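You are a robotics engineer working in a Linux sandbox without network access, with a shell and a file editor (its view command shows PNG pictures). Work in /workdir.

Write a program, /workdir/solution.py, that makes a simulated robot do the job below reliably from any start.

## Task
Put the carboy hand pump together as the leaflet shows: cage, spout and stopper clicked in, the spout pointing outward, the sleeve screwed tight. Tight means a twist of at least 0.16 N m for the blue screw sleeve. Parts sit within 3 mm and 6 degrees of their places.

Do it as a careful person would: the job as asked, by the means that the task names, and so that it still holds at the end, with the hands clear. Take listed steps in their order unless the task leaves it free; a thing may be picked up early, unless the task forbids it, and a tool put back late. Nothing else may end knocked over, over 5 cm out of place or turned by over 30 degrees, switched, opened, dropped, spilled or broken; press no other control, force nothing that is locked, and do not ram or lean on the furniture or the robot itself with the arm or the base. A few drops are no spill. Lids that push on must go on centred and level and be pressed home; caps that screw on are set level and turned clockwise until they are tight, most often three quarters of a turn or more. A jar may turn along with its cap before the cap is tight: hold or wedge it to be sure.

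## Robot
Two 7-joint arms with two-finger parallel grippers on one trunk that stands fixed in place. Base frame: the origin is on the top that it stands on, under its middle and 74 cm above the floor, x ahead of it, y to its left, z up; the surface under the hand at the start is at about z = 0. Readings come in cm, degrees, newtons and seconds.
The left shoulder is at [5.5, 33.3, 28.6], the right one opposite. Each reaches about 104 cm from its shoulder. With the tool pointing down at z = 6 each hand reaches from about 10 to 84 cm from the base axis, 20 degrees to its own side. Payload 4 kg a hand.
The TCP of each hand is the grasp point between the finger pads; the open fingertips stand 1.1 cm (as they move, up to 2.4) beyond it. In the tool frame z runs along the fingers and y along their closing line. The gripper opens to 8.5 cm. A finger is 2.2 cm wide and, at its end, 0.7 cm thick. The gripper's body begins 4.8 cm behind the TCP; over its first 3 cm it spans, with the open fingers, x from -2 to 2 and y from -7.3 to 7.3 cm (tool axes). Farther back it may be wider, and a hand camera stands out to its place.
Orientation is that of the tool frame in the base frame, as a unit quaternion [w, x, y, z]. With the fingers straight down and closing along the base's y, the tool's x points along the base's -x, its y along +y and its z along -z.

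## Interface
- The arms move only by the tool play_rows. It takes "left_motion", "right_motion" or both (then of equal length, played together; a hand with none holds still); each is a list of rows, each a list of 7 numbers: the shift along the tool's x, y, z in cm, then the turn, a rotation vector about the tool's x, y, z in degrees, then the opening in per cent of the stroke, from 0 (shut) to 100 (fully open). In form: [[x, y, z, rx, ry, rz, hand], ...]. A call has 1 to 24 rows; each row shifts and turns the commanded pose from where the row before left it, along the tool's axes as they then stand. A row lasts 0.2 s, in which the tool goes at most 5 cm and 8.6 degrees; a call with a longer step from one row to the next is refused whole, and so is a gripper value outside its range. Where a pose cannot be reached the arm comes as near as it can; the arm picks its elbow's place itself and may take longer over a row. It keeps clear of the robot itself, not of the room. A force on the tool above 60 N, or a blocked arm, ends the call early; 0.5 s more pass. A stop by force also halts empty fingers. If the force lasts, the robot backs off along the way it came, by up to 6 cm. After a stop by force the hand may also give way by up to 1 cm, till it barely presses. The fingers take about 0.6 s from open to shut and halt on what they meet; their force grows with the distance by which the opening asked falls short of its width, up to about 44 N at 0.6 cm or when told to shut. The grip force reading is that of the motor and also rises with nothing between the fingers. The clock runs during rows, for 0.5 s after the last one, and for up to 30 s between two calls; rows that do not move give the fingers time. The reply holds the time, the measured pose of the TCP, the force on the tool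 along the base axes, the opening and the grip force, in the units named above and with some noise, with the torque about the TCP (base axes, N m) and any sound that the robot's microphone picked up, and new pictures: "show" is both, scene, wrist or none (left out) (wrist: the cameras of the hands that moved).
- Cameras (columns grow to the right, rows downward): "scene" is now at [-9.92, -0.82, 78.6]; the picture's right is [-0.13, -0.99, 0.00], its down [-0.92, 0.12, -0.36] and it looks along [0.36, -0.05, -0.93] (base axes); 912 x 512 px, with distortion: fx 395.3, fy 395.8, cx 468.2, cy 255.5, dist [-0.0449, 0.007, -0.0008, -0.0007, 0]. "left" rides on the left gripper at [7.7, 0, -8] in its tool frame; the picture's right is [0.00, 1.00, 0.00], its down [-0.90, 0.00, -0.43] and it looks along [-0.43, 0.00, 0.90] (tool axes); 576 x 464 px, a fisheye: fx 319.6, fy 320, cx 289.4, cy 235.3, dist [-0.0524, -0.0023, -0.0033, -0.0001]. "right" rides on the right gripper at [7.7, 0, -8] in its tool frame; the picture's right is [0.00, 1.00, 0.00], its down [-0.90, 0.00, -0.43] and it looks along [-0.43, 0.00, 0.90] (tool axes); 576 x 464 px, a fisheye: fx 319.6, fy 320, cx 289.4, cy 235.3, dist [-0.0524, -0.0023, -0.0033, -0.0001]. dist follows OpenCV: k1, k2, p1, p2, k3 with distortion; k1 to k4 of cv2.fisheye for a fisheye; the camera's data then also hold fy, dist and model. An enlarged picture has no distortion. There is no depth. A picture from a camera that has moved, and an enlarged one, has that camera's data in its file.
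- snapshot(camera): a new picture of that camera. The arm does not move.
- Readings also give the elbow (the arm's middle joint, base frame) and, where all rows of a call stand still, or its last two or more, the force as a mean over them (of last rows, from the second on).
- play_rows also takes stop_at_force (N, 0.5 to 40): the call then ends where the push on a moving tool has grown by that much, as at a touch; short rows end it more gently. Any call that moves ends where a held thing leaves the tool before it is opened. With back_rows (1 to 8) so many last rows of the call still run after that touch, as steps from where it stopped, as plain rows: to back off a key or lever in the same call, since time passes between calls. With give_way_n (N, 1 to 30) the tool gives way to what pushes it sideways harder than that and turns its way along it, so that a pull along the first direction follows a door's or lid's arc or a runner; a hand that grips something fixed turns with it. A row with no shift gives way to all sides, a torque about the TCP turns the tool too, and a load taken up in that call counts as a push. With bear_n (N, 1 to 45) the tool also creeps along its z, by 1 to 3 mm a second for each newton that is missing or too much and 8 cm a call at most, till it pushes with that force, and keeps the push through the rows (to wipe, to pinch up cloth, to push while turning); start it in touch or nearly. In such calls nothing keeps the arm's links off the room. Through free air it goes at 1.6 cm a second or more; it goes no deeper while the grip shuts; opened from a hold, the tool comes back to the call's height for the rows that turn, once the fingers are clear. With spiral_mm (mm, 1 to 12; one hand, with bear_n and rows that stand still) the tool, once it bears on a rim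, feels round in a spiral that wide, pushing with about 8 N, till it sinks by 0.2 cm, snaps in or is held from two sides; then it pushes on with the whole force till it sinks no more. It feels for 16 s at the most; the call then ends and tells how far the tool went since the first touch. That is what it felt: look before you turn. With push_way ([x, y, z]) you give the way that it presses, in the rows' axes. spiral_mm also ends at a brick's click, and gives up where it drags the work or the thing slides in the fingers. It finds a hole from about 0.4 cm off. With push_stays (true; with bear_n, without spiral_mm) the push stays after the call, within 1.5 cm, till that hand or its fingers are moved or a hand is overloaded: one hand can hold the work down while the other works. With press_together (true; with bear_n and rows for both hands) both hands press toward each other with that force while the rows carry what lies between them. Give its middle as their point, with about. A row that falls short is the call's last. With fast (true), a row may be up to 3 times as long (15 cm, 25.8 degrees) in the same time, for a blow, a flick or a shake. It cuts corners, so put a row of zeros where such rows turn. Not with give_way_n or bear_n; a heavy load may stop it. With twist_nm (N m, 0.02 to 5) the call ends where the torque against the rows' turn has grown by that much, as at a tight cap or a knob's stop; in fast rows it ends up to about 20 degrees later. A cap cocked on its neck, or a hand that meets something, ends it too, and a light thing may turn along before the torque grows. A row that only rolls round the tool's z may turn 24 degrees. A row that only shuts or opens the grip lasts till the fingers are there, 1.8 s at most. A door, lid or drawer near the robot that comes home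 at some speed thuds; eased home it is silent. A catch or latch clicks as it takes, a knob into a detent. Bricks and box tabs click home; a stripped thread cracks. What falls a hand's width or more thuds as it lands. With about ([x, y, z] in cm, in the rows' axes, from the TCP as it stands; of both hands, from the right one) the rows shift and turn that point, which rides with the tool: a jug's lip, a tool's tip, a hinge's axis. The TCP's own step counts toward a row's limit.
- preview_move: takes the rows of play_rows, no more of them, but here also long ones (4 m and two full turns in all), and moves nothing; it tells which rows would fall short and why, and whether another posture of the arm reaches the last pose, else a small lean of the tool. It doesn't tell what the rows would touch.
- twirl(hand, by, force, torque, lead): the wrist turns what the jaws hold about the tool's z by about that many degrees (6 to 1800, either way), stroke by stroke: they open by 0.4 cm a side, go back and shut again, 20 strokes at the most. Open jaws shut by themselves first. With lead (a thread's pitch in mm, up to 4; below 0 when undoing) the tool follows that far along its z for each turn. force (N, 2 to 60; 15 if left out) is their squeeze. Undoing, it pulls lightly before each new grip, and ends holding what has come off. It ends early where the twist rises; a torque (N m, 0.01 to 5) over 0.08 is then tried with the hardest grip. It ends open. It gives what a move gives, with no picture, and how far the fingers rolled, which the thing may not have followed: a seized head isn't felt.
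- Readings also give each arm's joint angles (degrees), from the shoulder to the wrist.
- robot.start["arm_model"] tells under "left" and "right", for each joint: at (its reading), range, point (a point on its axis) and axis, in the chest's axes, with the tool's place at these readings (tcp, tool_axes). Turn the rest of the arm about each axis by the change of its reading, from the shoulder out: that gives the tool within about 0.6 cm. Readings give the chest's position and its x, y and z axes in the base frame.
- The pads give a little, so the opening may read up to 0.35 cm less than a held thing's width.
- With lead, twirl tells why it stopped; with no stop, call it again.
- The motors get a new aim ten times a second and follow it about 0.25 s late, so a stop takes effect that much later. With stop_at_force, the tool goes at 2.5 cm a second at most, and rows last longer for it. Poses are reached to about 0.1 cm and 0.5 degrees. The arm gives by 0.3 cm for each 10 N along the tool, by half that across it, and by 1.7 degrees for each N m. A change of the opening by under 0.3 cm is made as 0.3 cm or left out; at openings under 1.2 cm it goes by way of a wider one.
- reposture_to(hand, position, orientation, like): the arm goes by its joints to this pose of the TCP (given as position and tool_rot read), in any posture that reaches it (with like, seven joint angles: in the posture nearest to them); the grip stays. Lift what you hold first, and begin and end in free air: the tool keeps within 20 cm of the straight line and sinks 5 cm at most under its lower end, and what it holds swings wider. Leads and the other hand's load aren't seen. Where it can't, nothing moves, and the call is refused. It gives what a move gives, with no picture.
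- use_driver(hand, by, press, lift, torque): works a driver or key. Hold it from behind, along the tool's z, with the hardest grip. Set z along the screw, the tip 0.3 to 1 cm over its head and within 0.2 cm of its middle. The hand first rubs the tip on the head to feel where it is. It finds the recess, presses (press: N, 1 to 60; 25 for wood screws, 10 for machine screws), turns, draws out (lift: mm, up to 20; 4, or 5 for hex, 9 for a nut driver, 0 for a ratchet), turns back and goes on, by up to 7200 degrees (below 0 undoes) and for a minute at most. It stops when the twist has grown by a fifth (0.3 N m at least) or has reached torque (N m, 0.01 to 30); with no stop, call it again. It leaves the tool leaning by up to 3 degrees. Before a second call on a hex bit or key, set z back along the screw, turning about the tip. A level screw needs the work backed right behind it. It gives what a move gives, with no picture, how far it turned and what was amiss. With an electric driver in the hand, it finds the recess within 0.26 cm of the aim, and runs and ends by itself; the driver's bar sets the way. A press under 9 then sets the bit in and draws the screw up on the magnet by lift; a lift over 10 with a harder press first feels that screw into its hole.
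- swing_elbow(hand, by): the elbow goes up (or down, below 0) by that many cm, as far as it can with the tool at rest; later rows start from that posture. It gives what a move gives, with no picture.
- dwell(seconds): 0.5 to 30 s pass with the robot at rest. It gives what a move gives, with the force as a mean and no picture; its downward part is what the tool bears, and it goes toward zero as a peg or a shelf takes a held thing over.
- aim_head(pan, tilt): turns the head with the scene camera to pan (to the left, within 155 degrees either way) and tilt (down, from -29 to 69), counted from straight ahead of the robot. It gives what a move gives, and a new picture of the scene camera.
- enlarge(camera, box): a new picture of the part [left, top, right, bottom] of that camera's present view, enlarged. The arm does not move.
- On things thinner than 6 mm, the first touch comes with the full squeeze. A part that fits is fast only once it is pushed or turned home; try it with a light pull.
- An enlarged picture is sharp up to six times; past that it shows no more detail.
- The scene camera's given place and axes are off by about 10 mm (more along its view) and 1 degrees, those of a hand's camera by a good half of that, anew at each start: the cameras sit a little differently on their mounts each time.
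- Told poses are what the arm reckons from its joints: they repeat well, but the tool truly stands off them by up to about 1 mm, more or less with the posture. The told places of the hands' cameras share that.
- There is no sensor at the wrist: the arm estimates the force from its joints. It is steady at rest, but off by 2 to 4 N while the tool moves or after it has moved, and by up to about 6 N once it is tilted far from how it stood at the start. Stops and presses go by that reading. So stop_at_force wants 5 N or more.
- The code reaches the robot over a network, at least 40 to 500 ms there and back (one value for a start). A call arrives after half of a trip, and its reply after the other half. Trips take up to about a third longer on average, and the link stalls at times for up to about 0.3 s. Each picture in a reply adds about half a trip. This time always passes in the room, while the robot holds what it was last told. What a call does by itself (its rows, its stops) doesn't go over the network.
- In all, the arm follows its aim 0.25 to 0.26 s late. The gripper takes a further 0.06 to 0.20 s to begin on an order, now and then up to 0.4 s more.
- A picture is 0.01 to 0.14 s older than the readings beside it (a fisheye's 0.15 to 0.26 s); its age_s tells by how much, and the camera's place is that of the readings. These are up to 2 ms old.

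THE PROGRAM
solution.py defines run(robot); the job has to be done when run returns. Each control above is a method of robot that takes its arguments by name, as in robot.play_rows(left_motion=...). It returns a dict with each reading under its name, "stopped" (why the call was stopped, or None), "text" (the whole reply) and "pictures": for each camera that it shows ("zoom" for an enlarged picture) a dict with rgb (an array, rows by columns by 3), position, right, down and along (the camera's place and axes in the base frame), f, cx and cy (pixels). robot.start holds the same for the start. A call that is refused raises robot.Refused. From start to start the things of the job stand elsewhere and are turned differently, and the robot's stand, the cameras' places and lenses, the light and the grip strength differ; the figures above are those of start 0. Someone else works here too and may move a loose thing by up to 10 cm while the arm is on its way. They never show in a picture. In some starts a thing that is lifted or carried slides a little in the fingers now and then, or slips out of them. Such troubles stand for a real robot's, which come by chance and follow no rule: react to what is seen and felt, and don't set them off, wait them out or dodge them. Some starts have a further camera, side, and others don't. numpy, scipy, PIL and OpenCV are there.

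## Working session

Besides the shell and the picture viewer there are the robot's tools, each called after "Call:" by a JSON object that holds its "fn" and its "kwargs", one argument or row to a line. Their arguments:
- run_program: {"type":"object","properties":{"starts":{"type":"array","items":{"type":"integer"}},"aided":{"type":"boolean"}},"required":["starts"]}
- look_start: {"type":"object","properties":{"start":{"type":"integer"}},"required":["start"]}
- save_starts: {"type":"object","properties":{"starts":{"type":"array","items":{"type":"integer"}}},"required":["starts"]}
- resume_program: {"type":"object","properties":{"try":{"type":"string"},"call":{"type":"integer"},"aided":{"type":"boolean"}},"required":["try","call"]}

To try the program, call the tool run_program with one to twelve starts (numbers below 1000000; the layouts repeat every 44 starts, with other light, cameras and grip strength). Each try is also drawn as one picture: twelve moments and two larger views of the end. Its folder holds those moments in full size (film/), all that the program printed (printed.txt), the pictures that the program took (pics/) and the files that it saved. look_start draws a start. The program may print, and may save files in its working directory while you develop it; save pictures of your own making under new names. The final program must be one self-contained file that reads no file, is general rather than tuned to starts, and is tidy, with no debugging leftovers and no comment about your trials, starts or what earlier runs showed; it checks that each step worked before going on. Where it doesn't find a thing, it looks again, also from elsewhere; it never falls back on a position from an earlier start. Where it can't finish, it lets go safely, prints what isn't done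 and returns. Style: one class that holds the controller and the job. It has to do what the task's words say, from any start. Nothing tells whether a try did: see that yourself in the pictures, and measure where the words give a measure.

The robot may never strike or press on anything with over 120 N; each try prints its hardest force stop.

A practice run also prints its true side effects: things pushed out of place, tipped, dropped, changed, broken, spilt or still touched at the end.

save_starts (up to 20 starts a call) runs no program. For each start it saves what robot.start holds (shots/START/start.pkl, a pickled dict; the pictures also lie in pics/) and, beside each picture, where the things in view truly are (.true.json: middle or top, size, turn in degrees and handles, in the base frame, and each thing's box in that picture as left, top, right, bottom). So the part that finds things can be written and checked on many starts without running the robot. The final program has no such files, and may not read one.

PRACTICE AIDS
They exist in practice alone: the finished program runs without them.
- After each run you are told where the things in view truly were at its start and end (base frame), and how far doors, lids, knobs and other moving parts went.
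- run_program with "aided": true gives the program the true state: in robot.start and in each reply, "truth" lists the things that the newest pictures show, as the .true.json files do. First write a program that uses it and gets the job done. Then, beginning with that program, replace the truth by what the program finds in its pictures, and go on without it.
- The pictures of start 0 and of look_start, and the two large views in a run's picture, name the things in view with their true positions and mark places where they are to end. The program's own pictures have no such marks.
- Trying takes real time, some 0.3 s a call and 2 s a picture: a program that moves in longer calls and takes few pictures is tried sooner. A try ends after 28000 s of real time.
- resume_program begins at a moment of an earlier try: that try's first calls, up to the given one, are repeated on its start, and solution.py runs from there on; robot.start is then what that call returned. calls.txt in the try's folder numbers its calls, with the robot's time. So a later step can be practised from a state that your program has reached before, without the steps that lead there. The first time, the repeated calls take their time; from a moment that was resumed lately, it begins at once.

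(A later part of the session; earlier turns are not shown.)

Call:
{"fn": "run_program", "kwargs": {
  "starts": [65,66,67,68,69,70,71,73,74,75,76,83],
  "aided": true
}}

```text
start 65: the program ran to its end; ended at 1027 s after 497 calls; force stops 0; side effects: none; picture: runs/037_start65/film.png
truly, at the start (base frame, cm): hand pump body middle [26.3, -12.8, 3.7], turned -63.0 degrees; red mushroom valve middle [30.6, 4.3, 1.4], turned -71.0 degrees; pale blue bellows middle [33.3, 11.0, 2.7], turned 128.0 degrees; white push top middle [25.4, -31.2, 2.3], turned 31.0 degrees; white valve cage middle [21.2, 7.8, 1.7], turned 57.0 degrees; blue screw sleeve middle [38.2, -30.0, 3.1], turned -113.0 degrees; white spout middle [30.8, -38.4, 4.6], turned -3.0 degrees; red vent stopper middle [21.6, -38.0, 1.6], turned -93.0 degrees; hand pump leaflet middle [54.5, -9.9, 13.3], turned -89.0 degrees; spout parts tray middle [29.8, -33.6, 2.5], turned -93.0 degrees; valve parts tray middle [29.6, 6.9, 0.7], turned -85.0 degrees; carboy pump middle [93.0, 21.0, 26.7], slid to -0.0 (shut 0.0, open 3.0)
truly, at the end (base frame, cm): hand pump body middle [25.2, -11.9, 3.7], turned 125.0 degrees; red mushroom valve middle [25.4, -12.2, 7.1], turned -21.0 degrees; pale blue bellows middle [25.4, -12.2, 8.3], turned 14.0 degrees; white push top middle [25.4, -12.2, 11.7], turned -98.0 degrees; white valve cage middle [25.4, -12.2, 7.3], turned 107.0 degrees; blue screw sleeve middle [25.4, -12.2, 8.7], turned 116.0 degrees; white spout middle [20.5, -5.1, 8.5], turned 125.0 degrees; red vent stopper middle [28.2, -16.2, 5.8], turned -102.0 degrees; spout parts tray middle [29.8, -33.6, 2.5], turned -93.0 degrees; valve parts tray middle [29.6,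 6.9, 0.7], turned -85.0 degrees; hand pump leaflet middle [54.5, -9.9, 13.3], turned -89.0 degrees
truly, parts that move: carboy pump slides from 0 (shut) to 30 (open) mm: -0 at the start, -0 to -0 on the way, -0 at the end
[497] The pump is put together.

start 66: the program ran to its end; ended at 1056 s after 534 calls; force stops 0; side effects: none; picture: runs/037_start66/film.png
truly, at the start (base frame, cm): hand pump body middle [26.7, 1.8, 3.7], turned -140.0 degrees; red mushroom valve middle [23.7, 29.1, 1.4], turned -115.0 degrees; pale blue bellows middle [28.0, 20.6, 2.7], turned -81.0 degrees; white push top middle [21.1, -20.7, 2.3], turned -176.0 degrees; white valve cage middle [28.6, 29.0, 1.7], turned -153.0 degrees; blue screw sleeve middle [32.9, -17.5, 3.1], turned 113.0 degrees; white spout middle [30.0, -26.5, 4.6], turned 0.0 degrees; red vent stopper middle [26.5, -21.3, 1.2], turned 164.0 degrees; hand pump leaflet middle [55.0, 0.2, 13.3], turned -88.0 degrees; valve parts tray middle [28.8, 22.5, 0.7], turned -96.0 degrees; spout parts tray middle [28.8, -21.7, 2.5], turned -90.0 degrees
truly, at the end (base frame, cm): hand pump body middle [26.5, 3.3, 3.7], turned 76.0 degrees; red mushroom valve middle [26.4, 2.9, 7.1], turned 84.0 degrees; pale blue bellows middle [26.5, 3.0, 8.3], turned 130.0 degrees; white push top middle [26.5, 3.0, 11.7], turned 3.0 degrees; white valve cage middle [26.4, 2.9, 7.3], turned 53.0 degrees; blue screw sleeve middle [26.4, 2.9, 8.7], turned 114.0 degrees; white spout middle [28.5, 11.3, 8.5], turned 76.0 degrees; red vent stopper middle [25.3, -1.8, 5.8], turned -85.0 degrees; spout parts tray middle [28.8, -21.7, 2.5], turned -90.0 degrees; valve parts tray middle [28.8, 22.5, 0.7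], turned -96.0 degrees
[534] The pump is put together.

start 67: the program ran to its end; ended at 1339 s after 570 calls; force stops 0; side effects: none; picture: runs/037_start67/film.png
truly, at the start (base frame, cm): hand pump body middle [27.9, -8.1, 3.7], turned -53.0 degrees; red mushroom valve middle [23.1, 11.7, 1.4], turned -12.0 degrees; pale blue bellows middle [37.8, 16.4, 2.7], turned -128.0 degrees; white push top middle [21.1, -31.2, 2.3], turned 6.0 degrees; white valve cage middle [31.0, 17.5, 1.7], turned 79.0 degrees; blue screw sleeve middle [32.3, -26.6, 3.1], turned 36.0 degrees; white spout middle [31.3, -36.9, 4.6], turned 5.0 degrees; red vent stopper middle [30.5, -33.8, 1.2], turned 30.0 degrees; hand pump leaflet middle [54.2, -6.6, 13.3], turned -90.0 degrees; valve parts tray middle [29.8, 14.1, 0.7], turned -87.0 degrees; spout parts tray middle [29.7, -32.2, 2.5], turned -85.0 degrees
truly, at the end (base frame, cm): hand pump body middle [30.5, -2.8, 3.7], turned 90.0 degrees; red mushroom valve middle [30.5, -3.2, 7.1], turned -111.0 degrees; pale blue bellows middle [30.5, -3.2, 8.3], turned 121.0 degrees; white push top middle [30.5, -3.3, 11.7], turned 74.0 degrees; white valve cage middle [30.5, -3.2, 7.3], turned -101.0 degrees; blue screw sleeve middle [30.5, -3.2, 8.7], turned 141.0 degrees; white spout middle [30.4, 5.4, 8.5], turned 90.0 degrees; red vent stopper middle [30.5, -8.1, 5.8], turned -48.0 degrees; spout parts tray middle [29.7, -32.2, 2.5], turned -85.0 degrees; valve parts tray middle [29.8, 14.1, 0.7], turned -87.0 degrees
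[30] looking round: the views of the body do not agree
[570] The pump is put together.

start 68: the program ran to its end; ended at 1095 s after 503 calls; force stops 0; side effects: none; picture: runs/037_start68/film.png
truly, at the start (base frame, cm): hand pump body middle [25.0, -2.9, 3.7], turned 140.0 degrees; red mushroom valve middle [30.5, 15.6, 1.4], turned -38.0 degrees; pale blue bellows middle [31.6, 27.4, 2.7], turned -154.0 degrees; white push top middle [23.5, -23.8, 2.3], turned -155.0 degrees; white valve cage middle [26.2, 20.9, 1.7], turned -79.0 degrees; blue screw sleeve middle [37.1, -21.9, 3.1], turned -91.0 degrees; white spout middle [31.6, -30.4, 4.6], turned -1.0 degrees; red vent stopper middle [30.5, -19.0, 1.2], turned -11.0 degrees; hand pump leaflet middle [54.9, 9.0, 13.3], turned -91.0 degrees; spout parts tray middle [30.5, -25.6, 2.5], turned -91.0 degrees; valve parts tray middle [29.0, 21.1, 0.7], turned -80.0 degrees; carboy pump middle [93.0, 31.0, 26.7], slid to -0.0 (shut 0.0, open 3.0)
truly, at the end (base frame, cm): hand pump body middle [25.8, -3.0, 3.7], turned -30.0 degrees; red mushroom valve middle [25.5, -2.9, 7.1], turned 24.0 degrees; pale blue bellows middle [25.5, -2.8, 8.3], turned 56.0 degrees; white push top middle [25.5, -2.8, 11.7], turned 20.0 degrees; white valve cage middle [25.5, -2.8, 7.3], turned 161.0 degrees; blue screw sleeve middle [25.5, -2.8, 8.7], turned 179.0 degrees; white spout middle [32.9, -7.1, 8.5], turned -29.0 degrees; red vent stopper middle [21.2, -0.4, 5.8], turned 169.0 degrees; spout parts tray middle [30.5, -25.5, 2.5], turned -91.0 degrees; valve parts tray middle [29.0, 21.1, 0.7], turned -80.0 degrees
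truly, parts that move: carboy pump slides from 0 (shut) to 30 (open) mm: -0 at the start, -0 to -0 on the way, -0 at the end
[503] The pump is put together.

start 69: the program ran to its end; ended at 1150 s after 545 calls; force stops 0; side effects: none; picture: runs/037_start69/film.png
truly, at the start (base frame, cm): hand pump body middle [23.5, -3.1, 3.7], turned -79.0 degrees; red mushroom valve middle [34.3, 21.9, 1.4], turned 155.0 degrees; pale blue bellows middle [36.4, 11.3, 2.7], turned -40.0 degrees; white push top middle [24.5, -27.4, 2.3], turned -90.0 degrees; white valve cage middle [23.2, 17.1, 1.7], turned -42.0 degrees; blue screw sleeve middle [34.9, -25.0, 3.1], turned 87.0 degrees; white spout middle [30.5, -34.8, 4.6], turned 3.0 degrees; red vent stopper middle [21.3, -35.2, 1.6], turned -87.0 degrees; hand pump leaflet middle [54.8, -5.7, 13.3], turned -85.0 degrees; spout parts tray middle [29.0, -30.0, 2.5], turned -87.0 degrees; valve parts tray middle [28.4, 15.9, 0.7], turned -93.0 degrees; carboy pump middle [93.0, 26.0, 26.7], slid to -0.0 (shut 0.0, open 3.0)
truly, at the end (base frame, cm): hand pump body middle [29.1, -8.7, 3.7], turned 137.0 degrees; red mushroom valve middle [29.4, -8.9, 7.1], turned 98.0 degrees; pale blue bellows middle [29.4, -8.9, 8.3], turned 154.0 degrees; white push top middle [29.4, -8.9, 11.7], turned 91.0 degrees; white valve cage middle [29.4, -9.0, 7.3], turned -70.0 degrees; blue screw sleeve middle [29.4, -9.0, 8.7], turned -30.0 degrees; white spout middle [23.1, -3.2, 8.5], turned 137.0 degrees; red vent stopper middle [33.0, -12.3, 5.8], turned -175.0 degrees; spout parts tray middle [29.0, -30.0, 2.5], turned -87.0 degrees; valve parts tray middle [28.4, 15.9, 0.7], turned -93.0 degrees
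truly, parts that move: carboy pump slides from 0 (shut) to 30 (open) mm: -0 at the start, -0 to -0 on the way, -0 at the end
[55] looking round: the views of the body do not agree
[545] The pump is put together.

start 70: the program ran to its end; ended at 1027 s after 519 calls; force stops 0; side effects: none; picture: runs/037_start70/film.png
truly, at the start (base frame, cm): hand pump body middle [30.6, 0.4, 3.7], turned 97.0 degrees; red mushroom valve middle [28.5, 23.9, 1.4], turned 164.0 degrees; pale blue bellows middle [38.7, 31.8, 2.7], turned 151.0 degrees; white push top middle [23.5, -14.7, 2.3], turned -124.0 degrees; white valve cage middle [21.2, 32.5, 1.7], turned 36.0 degrees; blue screw sleeve middle [34.4, -15.9, 3.1], turned -87.0 degrees; white spout middle [29.5, -24.8, 4.6], turned 3.0 degrees; red vent stopper middle [22.8, -24.3, 1.2], turned 45.0 degrees; hand pump leaflet middle [54.6, 6.2, 13.3], turned -91.0 degrees; valve parts tray middle [29.6, 30.4, 0.7], turned -97.0 degrees; spout parts tray middle [28.1, -20.1, 2.5], turned -87.0 degrees
truly, at the end (base frame, cm): hand pump body middle [30.8, 9.6, 3.7], turned -132.0 degrees; red mushroom valve middle [31.1, 9.9, 7.1], turned -133.0 degrees; pale blue bellows middle [31.0, 9.9, 8.3], turned -12.0 degrees; white push top middle [31.0, 9.9, 11.7], turned -122.0 degrees; white valve cage middle [31.0, 9.9, 7.3], turned 143.0 degrees; blue screw sleeve middle [31.0, 9.9, 8.7], turned -9.0 degrees; white spout middle [25.3, 3.6, 8.5], turned -132.0 degrees; red vent stopper middle [34.4, 13.5, 5.8], turned 56.0 degrees; valve parts tray middle [29.6, 30.4, 0.7], turned -97.0 degrees; spout parts tray middle [28.1, -20.1, 2.5], turned -87.0 degrees
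[519] The pump is put together.

start 71: the program ran to its end; ended at 1406 s after 598 calls; force stops 0; side effects: none; picture: runs/037_start71/film.png
truly, at the start (base frame, cm): hand pump body middle [25.0, 1.2, 3.7], turned -23.0 degrees; red mushroom valve middle [23.9, 29.3, 1.4], turned -41.0 degrees; pale blue bellows middle [27.0, 22.7, 2.7], turned -88.0 degrees; white push top middle [24.2, -14.3, 2.3], turned -51.0 degrees; white valve cage middle [29.0, 29.4, 1.7], turned 8.0 degrees; blue screw sleeve middle [33.3, -13.9, 3.1], turned 64.0 degrees; white spout middle [30.2, -24.1, 4.6], turned 7.0 degrees; red vent stopper middle [22.7, -26.1, 1.2], turned 67.0 degrees; hand pump leaflet middle [53.4, 4.3, 13.3], turned -91.0 degrees; spout parts tray middle [28.4, -19.5, 2.5], turned -83.0 degrees; valve parts tray middle [26.0, 25.7, 0.7], turned -100.0 degrees; carboy pump middle [93.0, 36.0, 26.7], slid to -0.0 (shut 0.0, open 3.0)
truly, at the end (base frame, cm): hand pump body middle [19.6, 10.5, 3.7], turned 48.0 degrees; red mushroom valve middle [19.3, 10.2, 7.1], turned 37.0 degrees; pale blue bellows middle [19.3, 10.2, 8.3], turned -9.0 degrees; white push top middle [19.3, 10.2, 11.7], turned -16.0 degrees; white valve cage middle [19.3, 10.2, 7.3], turned 55.0 degrees; blue screw sleeve middle [19.3, 10.2, 8.7], turned -173.0 degrees; white spout middle [25.1, 16.5, 8.5], turned 48.0 degrees; red vent stopper middle [16.0, 6.6, 5.8], turned -129.0 degrees; valve parts tray middle [26.0, 25.7, 0.7], turned -100.0 degrees; spout parts tray middle [28.4, -19.5, 2.5], turned -83.0 degrees
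truly, parts that move: carboy pump slides from 0 (shut) to 30 (open) mm: -0 at the start, -0 to -0 on the way, -0 at the end
[34] looking round: the views of the body do not agree
[527] stopper: the stopper cannot be brought to its seat
[598] The pump is put together.

start 73: the program ran to its end; ended at 1253 s after 602 calls; force stops 0; side effects: none; picture: runs/037_start73/film.png
truly, at the start (base frame, cm): hand pump body middle [26.5, 4.9, 3.7], turned -51.0 degrees; red mushroom valve middle [33.3, 23.2, 1.4], turned 37.0 degrees; pale blue bellows middle [26.4, 23.5, 2.7], turned -36.0 degrees; white push top middle [22.1, -19.1, 2.3], turned 42.0 degrees; white valve cage middle [29.3, 29.4, 1.7], turned -88.0 degrees; blue screw sleeve middle [34.4, -15.5, 3.1], turned -86.0 degrees; white spout middle [29.7, -24.4, 4.6], turned 4.0 degrees; red vent stopper middle [28.2, -20.1, 1.2], turned 13.0 degrees; hand pump leaflet middle [53.2, 3.7, 13.3], turned -92.0 degrees; spout parts tray middle [28.2, -19.7, 2.5], turned -86.0 degrees; valve parts tray middle [27.1, 26.0, 0.7], turned -102.0 degrees; carboy pump middle [93.0, 36.0, 26.7], slid to -0.0 (shut 0.0, open 3.0)
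truly, at the end (base frame, cm): hand pump body middle [25.7, 5.0, 3.7], turned -81.0 degrees; red mushroom valve middle [25.6, 5.4, 7.1], turned -19.0 degrees; pale blue bellows middle [25.7, 5.3, 8.3], turned -106.0 degrees; white push top middle [25.7, 5.4, 11.7], turned 154.0 degrees; white valve cage middle [25.6, 5.4, 7.3], turned 176.0 degrees; blue screw sleeve middle [25.6, 5.4, 8.7], turned -93.0 degrees; white spout middle [26.9, -3.1, 8.5], turned -82.0 degrees; red vent stopper middle [24.9, 10.2, 5.8], turned 79.0 degrees; valve parts tray middle [27.1, 26.0, 0.7], turned -102.0 degrees; spout parts tray middle [28.2, -19.7, 2.5], turned -86.0 degrees
truly, parts that move: carboy pump slides from 0 (shut) to 30 (open) mm: -0 at the start, -0 to -0 on the way, -0 at the end
[110] valve: the valve is not where it was
[602] The pump is put together.

start 74: the program ran to its end; ended at 1284 s after 583 calls; force stops 0; side effects: none; picture: runs/037_start74/film.png
truly, at the start (base frame, cm): hand pump body middle [20.7, -2.8, 3.7], turned -48.0 degrees; red mushroom valve middle [18.8, 15.0, 1.4], turned 32.0 degrees; pale blue bellows middle [27.2, 18.9, 2.7], turned -50.0 degrees; white push top middle [17.5, -18.7, 2.3], turned -57.0 degrees; white valve cage middle [26.8, 26.8, 1.7], turned -144.0 degrees; blue screw sleeve middle [32.0, -22.6, 3.1], turned -96.0 degrees; white spout middle [26.5, -28.1, 4.6], turned 0.0 degrees; red vent stopper middle [16.8, -25.2, 1.2], turned 113.0 degrees; hand pump leaflet middle [50.0, -2.7, 13.3], turned -87.0 degrees; valve parts tray middle [24.6, 21.4, 0.7], turned -86.0 degrees; spout parts tray middle [25.3, -23.3, 2.5], turned -90.0 degrees
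truly, at the end (base frame, cm): hand pump body middle [20.6, -1.1, 3.7], turned 34.0 degrees; red mushroom valve middle [20.3, -1.4, 7.1], turned 174.0 degrees; pale blue bellows middle [20.3, -1.3, 8.3], turned 62.0 degrees; white push top middle [20.4, -1.4, 11.7], turned -126.0 degrees; white valve cage middle [20.3, -1.3, 7.3], turned 145.0 degrees; blue screw sleeve middle [20.3, -1.3, 8.7], turned 29.0 degrees; white spout middle [27.4, 3.5, 8.5], turned 34.0 degrees; red vent stopper middle [16.3, -4.1, 5.8], turned -178.0 degrees; spout parts tray middle [25.3, -23.3, 2.5], turned -90.0 degrees; valve parts tray middle [24.6, 21.4, 0.7], turned -86.0 degrees
[583] The pump is put together.

start 75: the program ran to its end; ended at 1106 s after 626 calls; force stops 0; side effects: none; picture: runs/037_start75/film.png
truly, at the start (base frame, cm): hand pump body middle [25.2, -1.7, 3.7], turned -11.0 degrees; red mushroom valve middle [22.0, 24.0, 1.4], turned -114.0 degrees; pale blue bellows middle [29.9, 23.9, 2.7], turned -84.0 degrees; white push top middle [24.4, -16.0, 2.3], turned 97.0 degrees; white valve cage middle [25.7, 31.8, 1.7], turned -49.0 degrees; blue screw sleeve middle [36.6, -18.1, 3.1], turned -93.0 degrees; white spout middle [30.9, -26.4, 4.6], turned -3.0 degrees; red vent stopper middle [38.2, -26.9, 1.2], turned 61.0 degrees; hand pump leaflet middle [55.2, 4.8, 13.3], turned -86.0 degrees; spout parts tray middle [29.9, -21.5, 2.5], turned -93.0 degrees; valve parts tray middle [28.4, 25.7, 0.7], turned -84.0 degrees
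truly, at the end (base frame, cm): hand pump body middle [24.1, -0.2, 3.7], turned 32.0 degrees; red mushroom valve middle [23.8, -0.4, 7.1], turned -50.0 degrees; pale blue bellows middle [23.9, -0.4, 8.3], turned -38.0 degrees; white push top middle [23.8, -0.4, 11.7], turned 119.0 degrees; white valve cage middle [23.8, -0.4, 7.3], turned -18.0 degrees; blue screw sleeve middle [23.8, -0.4, 8.7], turned -61.0 degrees; white spout middle [31.1, 4.0, 8.5], turned 31.0 degrees; red vent stopper middle [19.7, -3.0, 5.8], turned -163.0 degrees; valve parts tray middle [28.4, 25.7, 0.7], turned -84.0 degrees; spout parts tray middle [29.9, -21.5, 2.5], turned -93.0 degrees
[626] The pump is put together.

start 76: the program ran to its end; ended at 1272 s after 542 calls; force stops 0; side effects: none; picture: runs/037_start76/film.png
truly, at the start (base frame, cm): hand pump body middle [30.5, 2.6, 3.7], turned 31.0 degrees; red mushroom valve middle [24.9, 20.5, 1.4], turned 73.0 degrees; pale blue bellows middle [30.7, 24.0, 2.7], turned -88.0 degrees; white push top middle [21.4, -16.3, 2.3], turned -89.0 degrees; white valve cage middle [29.5, 30.4, 1.7], turned -148.0 degrees; blue screw sleeve middle [32.3, -17.5, 3.1], turned -1.0 degrees; white spout middle [29.3, -25.0, 4.6], turned 1.0 degrees; red vent stopper middle [26.6, -19.6, 1.2], turned -85.0 degrees; hand pump leaflet middle [54.7, 7.7, 13.3], turned -91.0 degrees; spout parts tray middle [28.0, -20.2, 2.5], turned -89.0 degrees; valve parts tray middle [25.1, 25.8, 0.7], turned -88.0 degrees
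truly, at the end (base frame, cm): hand pump body middle [30.6, 3.2, 3.7], turned 75.0 degrees; red mushroom valve middle [30.5, 2.8, 7.1], turned 64.0 degrees; pale blue bellows middle [30.5, 2.8, 8.3], turned -56.0 degrees; white push top middle [30.5, 2.8, 11.7], turned 112.0 degrees; white valve cage middle [30.5, 2.8, 7.3], turned -74.0 degrees; blue screw sleeve middle [30.5, 2.8, 8.7], turned 28.0 degrees; white spout middle [32.8, 11.1, 8.5], turned 75.0 degrees; red vent stopper middle [29.2, -1.9, 5.8], turned -64.0 degrees; valve parts tray middle [25.1, 25.8, 0.7], turned -88.0 degrees; spout parts tray middle [28.0, -20.2, 2.5], turned -89.0 degrees
[542] The pump is put together.

start 83: the program ran to its end; ended at 920 s after 488 calls; force stops 0; side effects: none; picture: runs/037_start83/film.png
truly, at the start (base frame, cm): hand pump body middle [48.7, 8.1, 3.7], turned 180.0 degrees; red mushroom valve middle [64.4, 11.8, 1.4], turned 32.0 degrees; pale blue bellows middle [71.3, 7.8, 2.7], turned 120.0 degrees; white push top middle [28.2, 12.0, 2.3], turned 172.0 degrees; white valve cage middle [67.9, 0.2, 1.7], turned -140.0 degrees; blue screw sleeve middle [26.5, 1.6, 3.1], turned -23.0 degrees; white spout middle [18.5, 5.5, 4.6], turned -98.0 degrees; red vent stopper middle [23.5, 13.6, 1.2], turned -142.0 degrees; hand pump leaflet middle [54.9, -20.1, 13.3], turned -176.0 degrees; spout parts tray middle [23.4, 6.1, 2.5], turned 172.0 degrees; valve parts tray middle [70.9, 10.7, 0.7], turned -157.0 degrees
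truly, at the end (base frame, cm): hand pump body middle [49.3, 7.8, 3.7], turned -120.0 degrees; red mushroom valve middle [49.5, 8.2, 7.1], turned -42.0 degrees; pale blue bellows middle [49.5, 8.1, 8.3], turned 165.0 degrees; white push top middle [49.5, 8.1, 11.7], turned 128.0 degrees; white valve cage middle [49.5, 8.1, 7.3], turned -140.0 degrees; blue screw sleeve middle [49.5, 8.1, 8.7], turned 7.0 degrees; white spout middle [45.1, 0.8, 8.5], turned -121.0 degrees; red vent stopper middle [52.0, 12.4, 5.8], turned 61.0 degrees; hand pump leaflet middle [54.9, -20.1, 13.3], turned -176.0 degrees; spout parts tray middle [23.4, 6.1, 2.5], turned 172.0 degrees
[488] The pump is put together.
```

View /workdir/runs/037_start71/film.png

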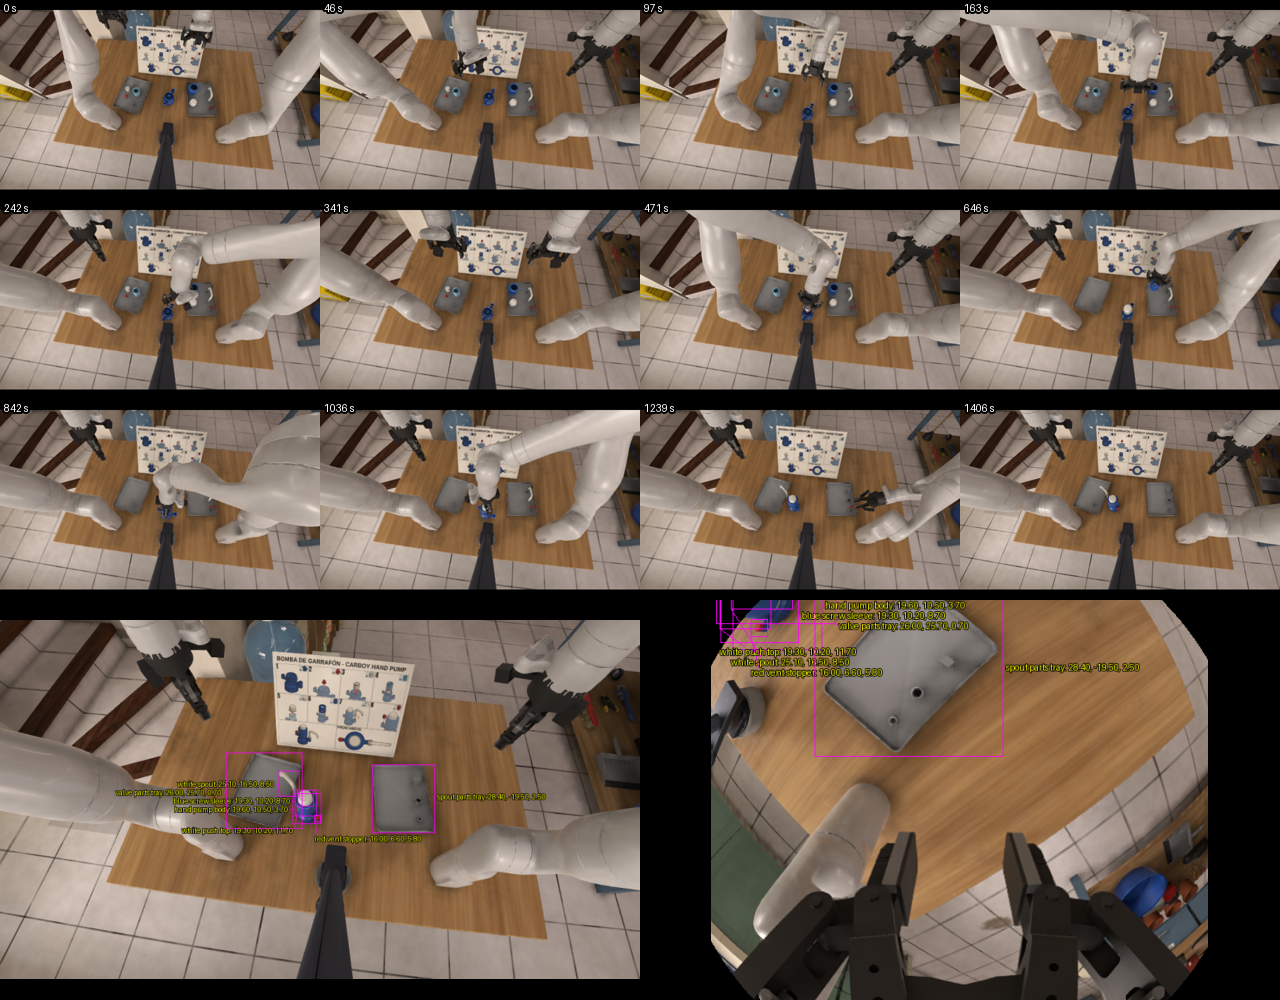

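```bash
cd /workdir; df -h . | tail -1; cp -r src src_037; W=170 ./lg 037_start71 490 598 | head -150
```

```text
/dev/vda        252G  7.9G   74G  10% /
[496] see#126 r stopper 1 [22.76 -25.11 1.23] yaw -82 lean 90 q 0.87 share 0.81 sc 6.3 err [0.02 0. 0.03] tilt 90/90
[496] see#126 r stopper 26 [22.76 -25.11 1.24] yaw -83 lean 90 q 0.87 share 0.74 sc 6.3 err [0.03 0.01 0.04] tilt 90/90
[496] unseen#126 stopper
[496] PLAN stopper 7 ('right', 'cost 11.1 pitch 30', ([-1.46, 0. , 3.23]), ([4., 8., 165.]), 5) 52.1s
[500] see#127 r body 1 [15.3 2.23 0.12] yaw -117 lean 0 q 0.72 share 0.82 sc 65.1 err [0.01 -0.03 0.12 0.76]
[500] see#127 r body 24 [15.3 2.22 0.03] yaw -117 lean 0 q 0.74 share 0.85 sc 67.2 err [0. -0.04 0.03 0.69]
[507] glide right off [0.03 -0.01 -0.01] F [-0.9 -0.8 0.1] w 5.88
[510] see#128 r body 1 [19.34 10.19 0.01] yaw 47 lean 0 q 0.75 share 0.82 sc 72.2 err [0.02 -0.01 0.01 0.35]
[510] see#128 r body 24 [19.34 10.19 0.03] yaw 47 lean 0 q 0.76 share 0.82 sc 73.2 err [0.02 -0.01 0.03 0.37]
[510] MOVED [0.08 -0.09 -0.11 0.15 -0.05 -0.25]
[510] PLAN stopper 7 ('right', 'cost 7.5 pitch 30', ([-1.53, 0. , 3.18]), None, 5) 0.5s
[510] PICK stopper right open 2.9 pitch 30 lean 60
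[522] see#129 r stopper 1 [22.82 -25.19 1.18] yaw -84 lean 90 q 0.91 share 0.86 sc 6.4 err [0.07 -0.08 -0.02] tilt 90/90
[527] PRINT stopper: the stopper cannot be brought to its seat
[527] SETBACK
[537] glide right off [-0.09 -0. -0.04] F [2. 2. 4.5] w 1.56
[538] glide right off [0.05 -0. 0.16] F [1.6 0.9 9.4] w 1.56
[541] see#132 r stopper 1 [26. -34.01 -0.04] yaw 0 lean 0 q 0.89 share 0.39 sc 6.3 err [-0.1 -0.01 -0.04] tilt 0/0
[541] see#132 r stopper 26 [26. -34.01 -0.04] yaw 0 lean 0 q 0.89 share 0.38 sc 6.3 err [-0.1 -0.01 -0.04] tilt 0/0
[541] PUT [26. -34. 0.] 0
[542] STEP stopper
[545] see#133 r stopper 1 [26. -33.99 -0.08] yaw 0 lean 0 q 0.93 share 0.40 sc 6.2 err [-0.1 0.01 -0.08] tilt 0/0
[545] see#133 r stopper 26 [26.01 -33.99 -0.05] yaw 0 lean 0 q 0.92 share 0.38 sc 6.2 err [-0.09 0.01 -0.05] tilt 0/0
[545] PLAN stopper 78 ('right', 'cost 2.2 pitch 15', ([-0.52, 0. , 3.64]), None, 5) 2.9s
[545] PICK stopper right open 2.9 pitch 15 lean 15
[548] see#134 r stopper 1 [25.98 -34.01 -0.07] yaw 0 lean 0 q 0.92 share 0.38 sc 6.1 err [-0.12 -0.01 -0.07] tilt 0/0
[558] see#136 r body 1 [19.33 10.2 0.05] yaw 48 lean 0 q 0.80 share 0.43 sc 34.2 err [0.01 0. 0.05 0.51]
[562] see#137 l body 1 [19.24 10.14 0.04] yaw 47 lean 0 q 0.76 share 0.78 sc 47.8 err [-0.08 -0.06 0.04 0.47]
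[567] see#138 r body 1 [19.2 10.2 0.06] yaw 48 lean 0 q 0.82 share 0.43 sc 36.0 err [-0.11 0.01 0.06 0.73]
[571] glide right STOP off [0.07 0.01 1.15] F [-0.7 1. 3.1] w 1.56
[572] bear right 9 {'spiral_mm': 2} moved [-0.07 0.06 -0.54] F [2.9 2.7 10.1] other [-2.1 -0.8 1.2]
[573] bear right 12 {} moved [-0.02 0. 0.] F [3.3 4.3 10.3] other [-2.3 -0.8 0.9]
[574] bear right 18 {} moved [-0.03 0.02 -0.02] F [2.6 2.3 18.] other [-2.7 -0.9 1.]
[575] play_rows {'bear_n': 24} ['heard: snap']
[575] bear right 24 {} moved [0.05 0.03 -0.11] F [2.9 1.3 23.] other [-2.9 -0.9 1.4]
[576] glide right off [0. -0.03 -0.69] F [4.3 5.9 4.7] w 1.56
[578] glide right off [-0.17 -0.21 -0.22] F [-0.9 2.3 1.9] w 2.52
[582] see#140 r body 1 [19.32 10.19 0.06] yaw 48 lean 0 q 0.86 share 0.49 sc 50.2 err [-0. -0.01 0.06 -0.49]
[583] SEAT#141 stopper [0.01 0.01 -0.08 -0.76 1.37 0.01] q 0.96 share 0.45 ('true', ([-4.89, 0.07, 5.8]), 0, 'yaw', -177.0, 'bodytilt', 0)
[583] SETBACK
[598] PRINT The pump is put together.
[598] WALL {'play_rows': (259, 739), 'reposture_to': (197, 420), 'snapshot': (6, 9), 'enlarge': (136, 187)} total 1678 cpu 182
```

```bash
cd /workdir; cat src/*.py > solution.py; python3 -c "import solution; print('ok')"; grep -n -i "truth\|debug\|open(\|pickle\|start [0-9]" solution.py | head; wc solution.py
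```

```text
ok
  2031  12756 106958 solution.py
```

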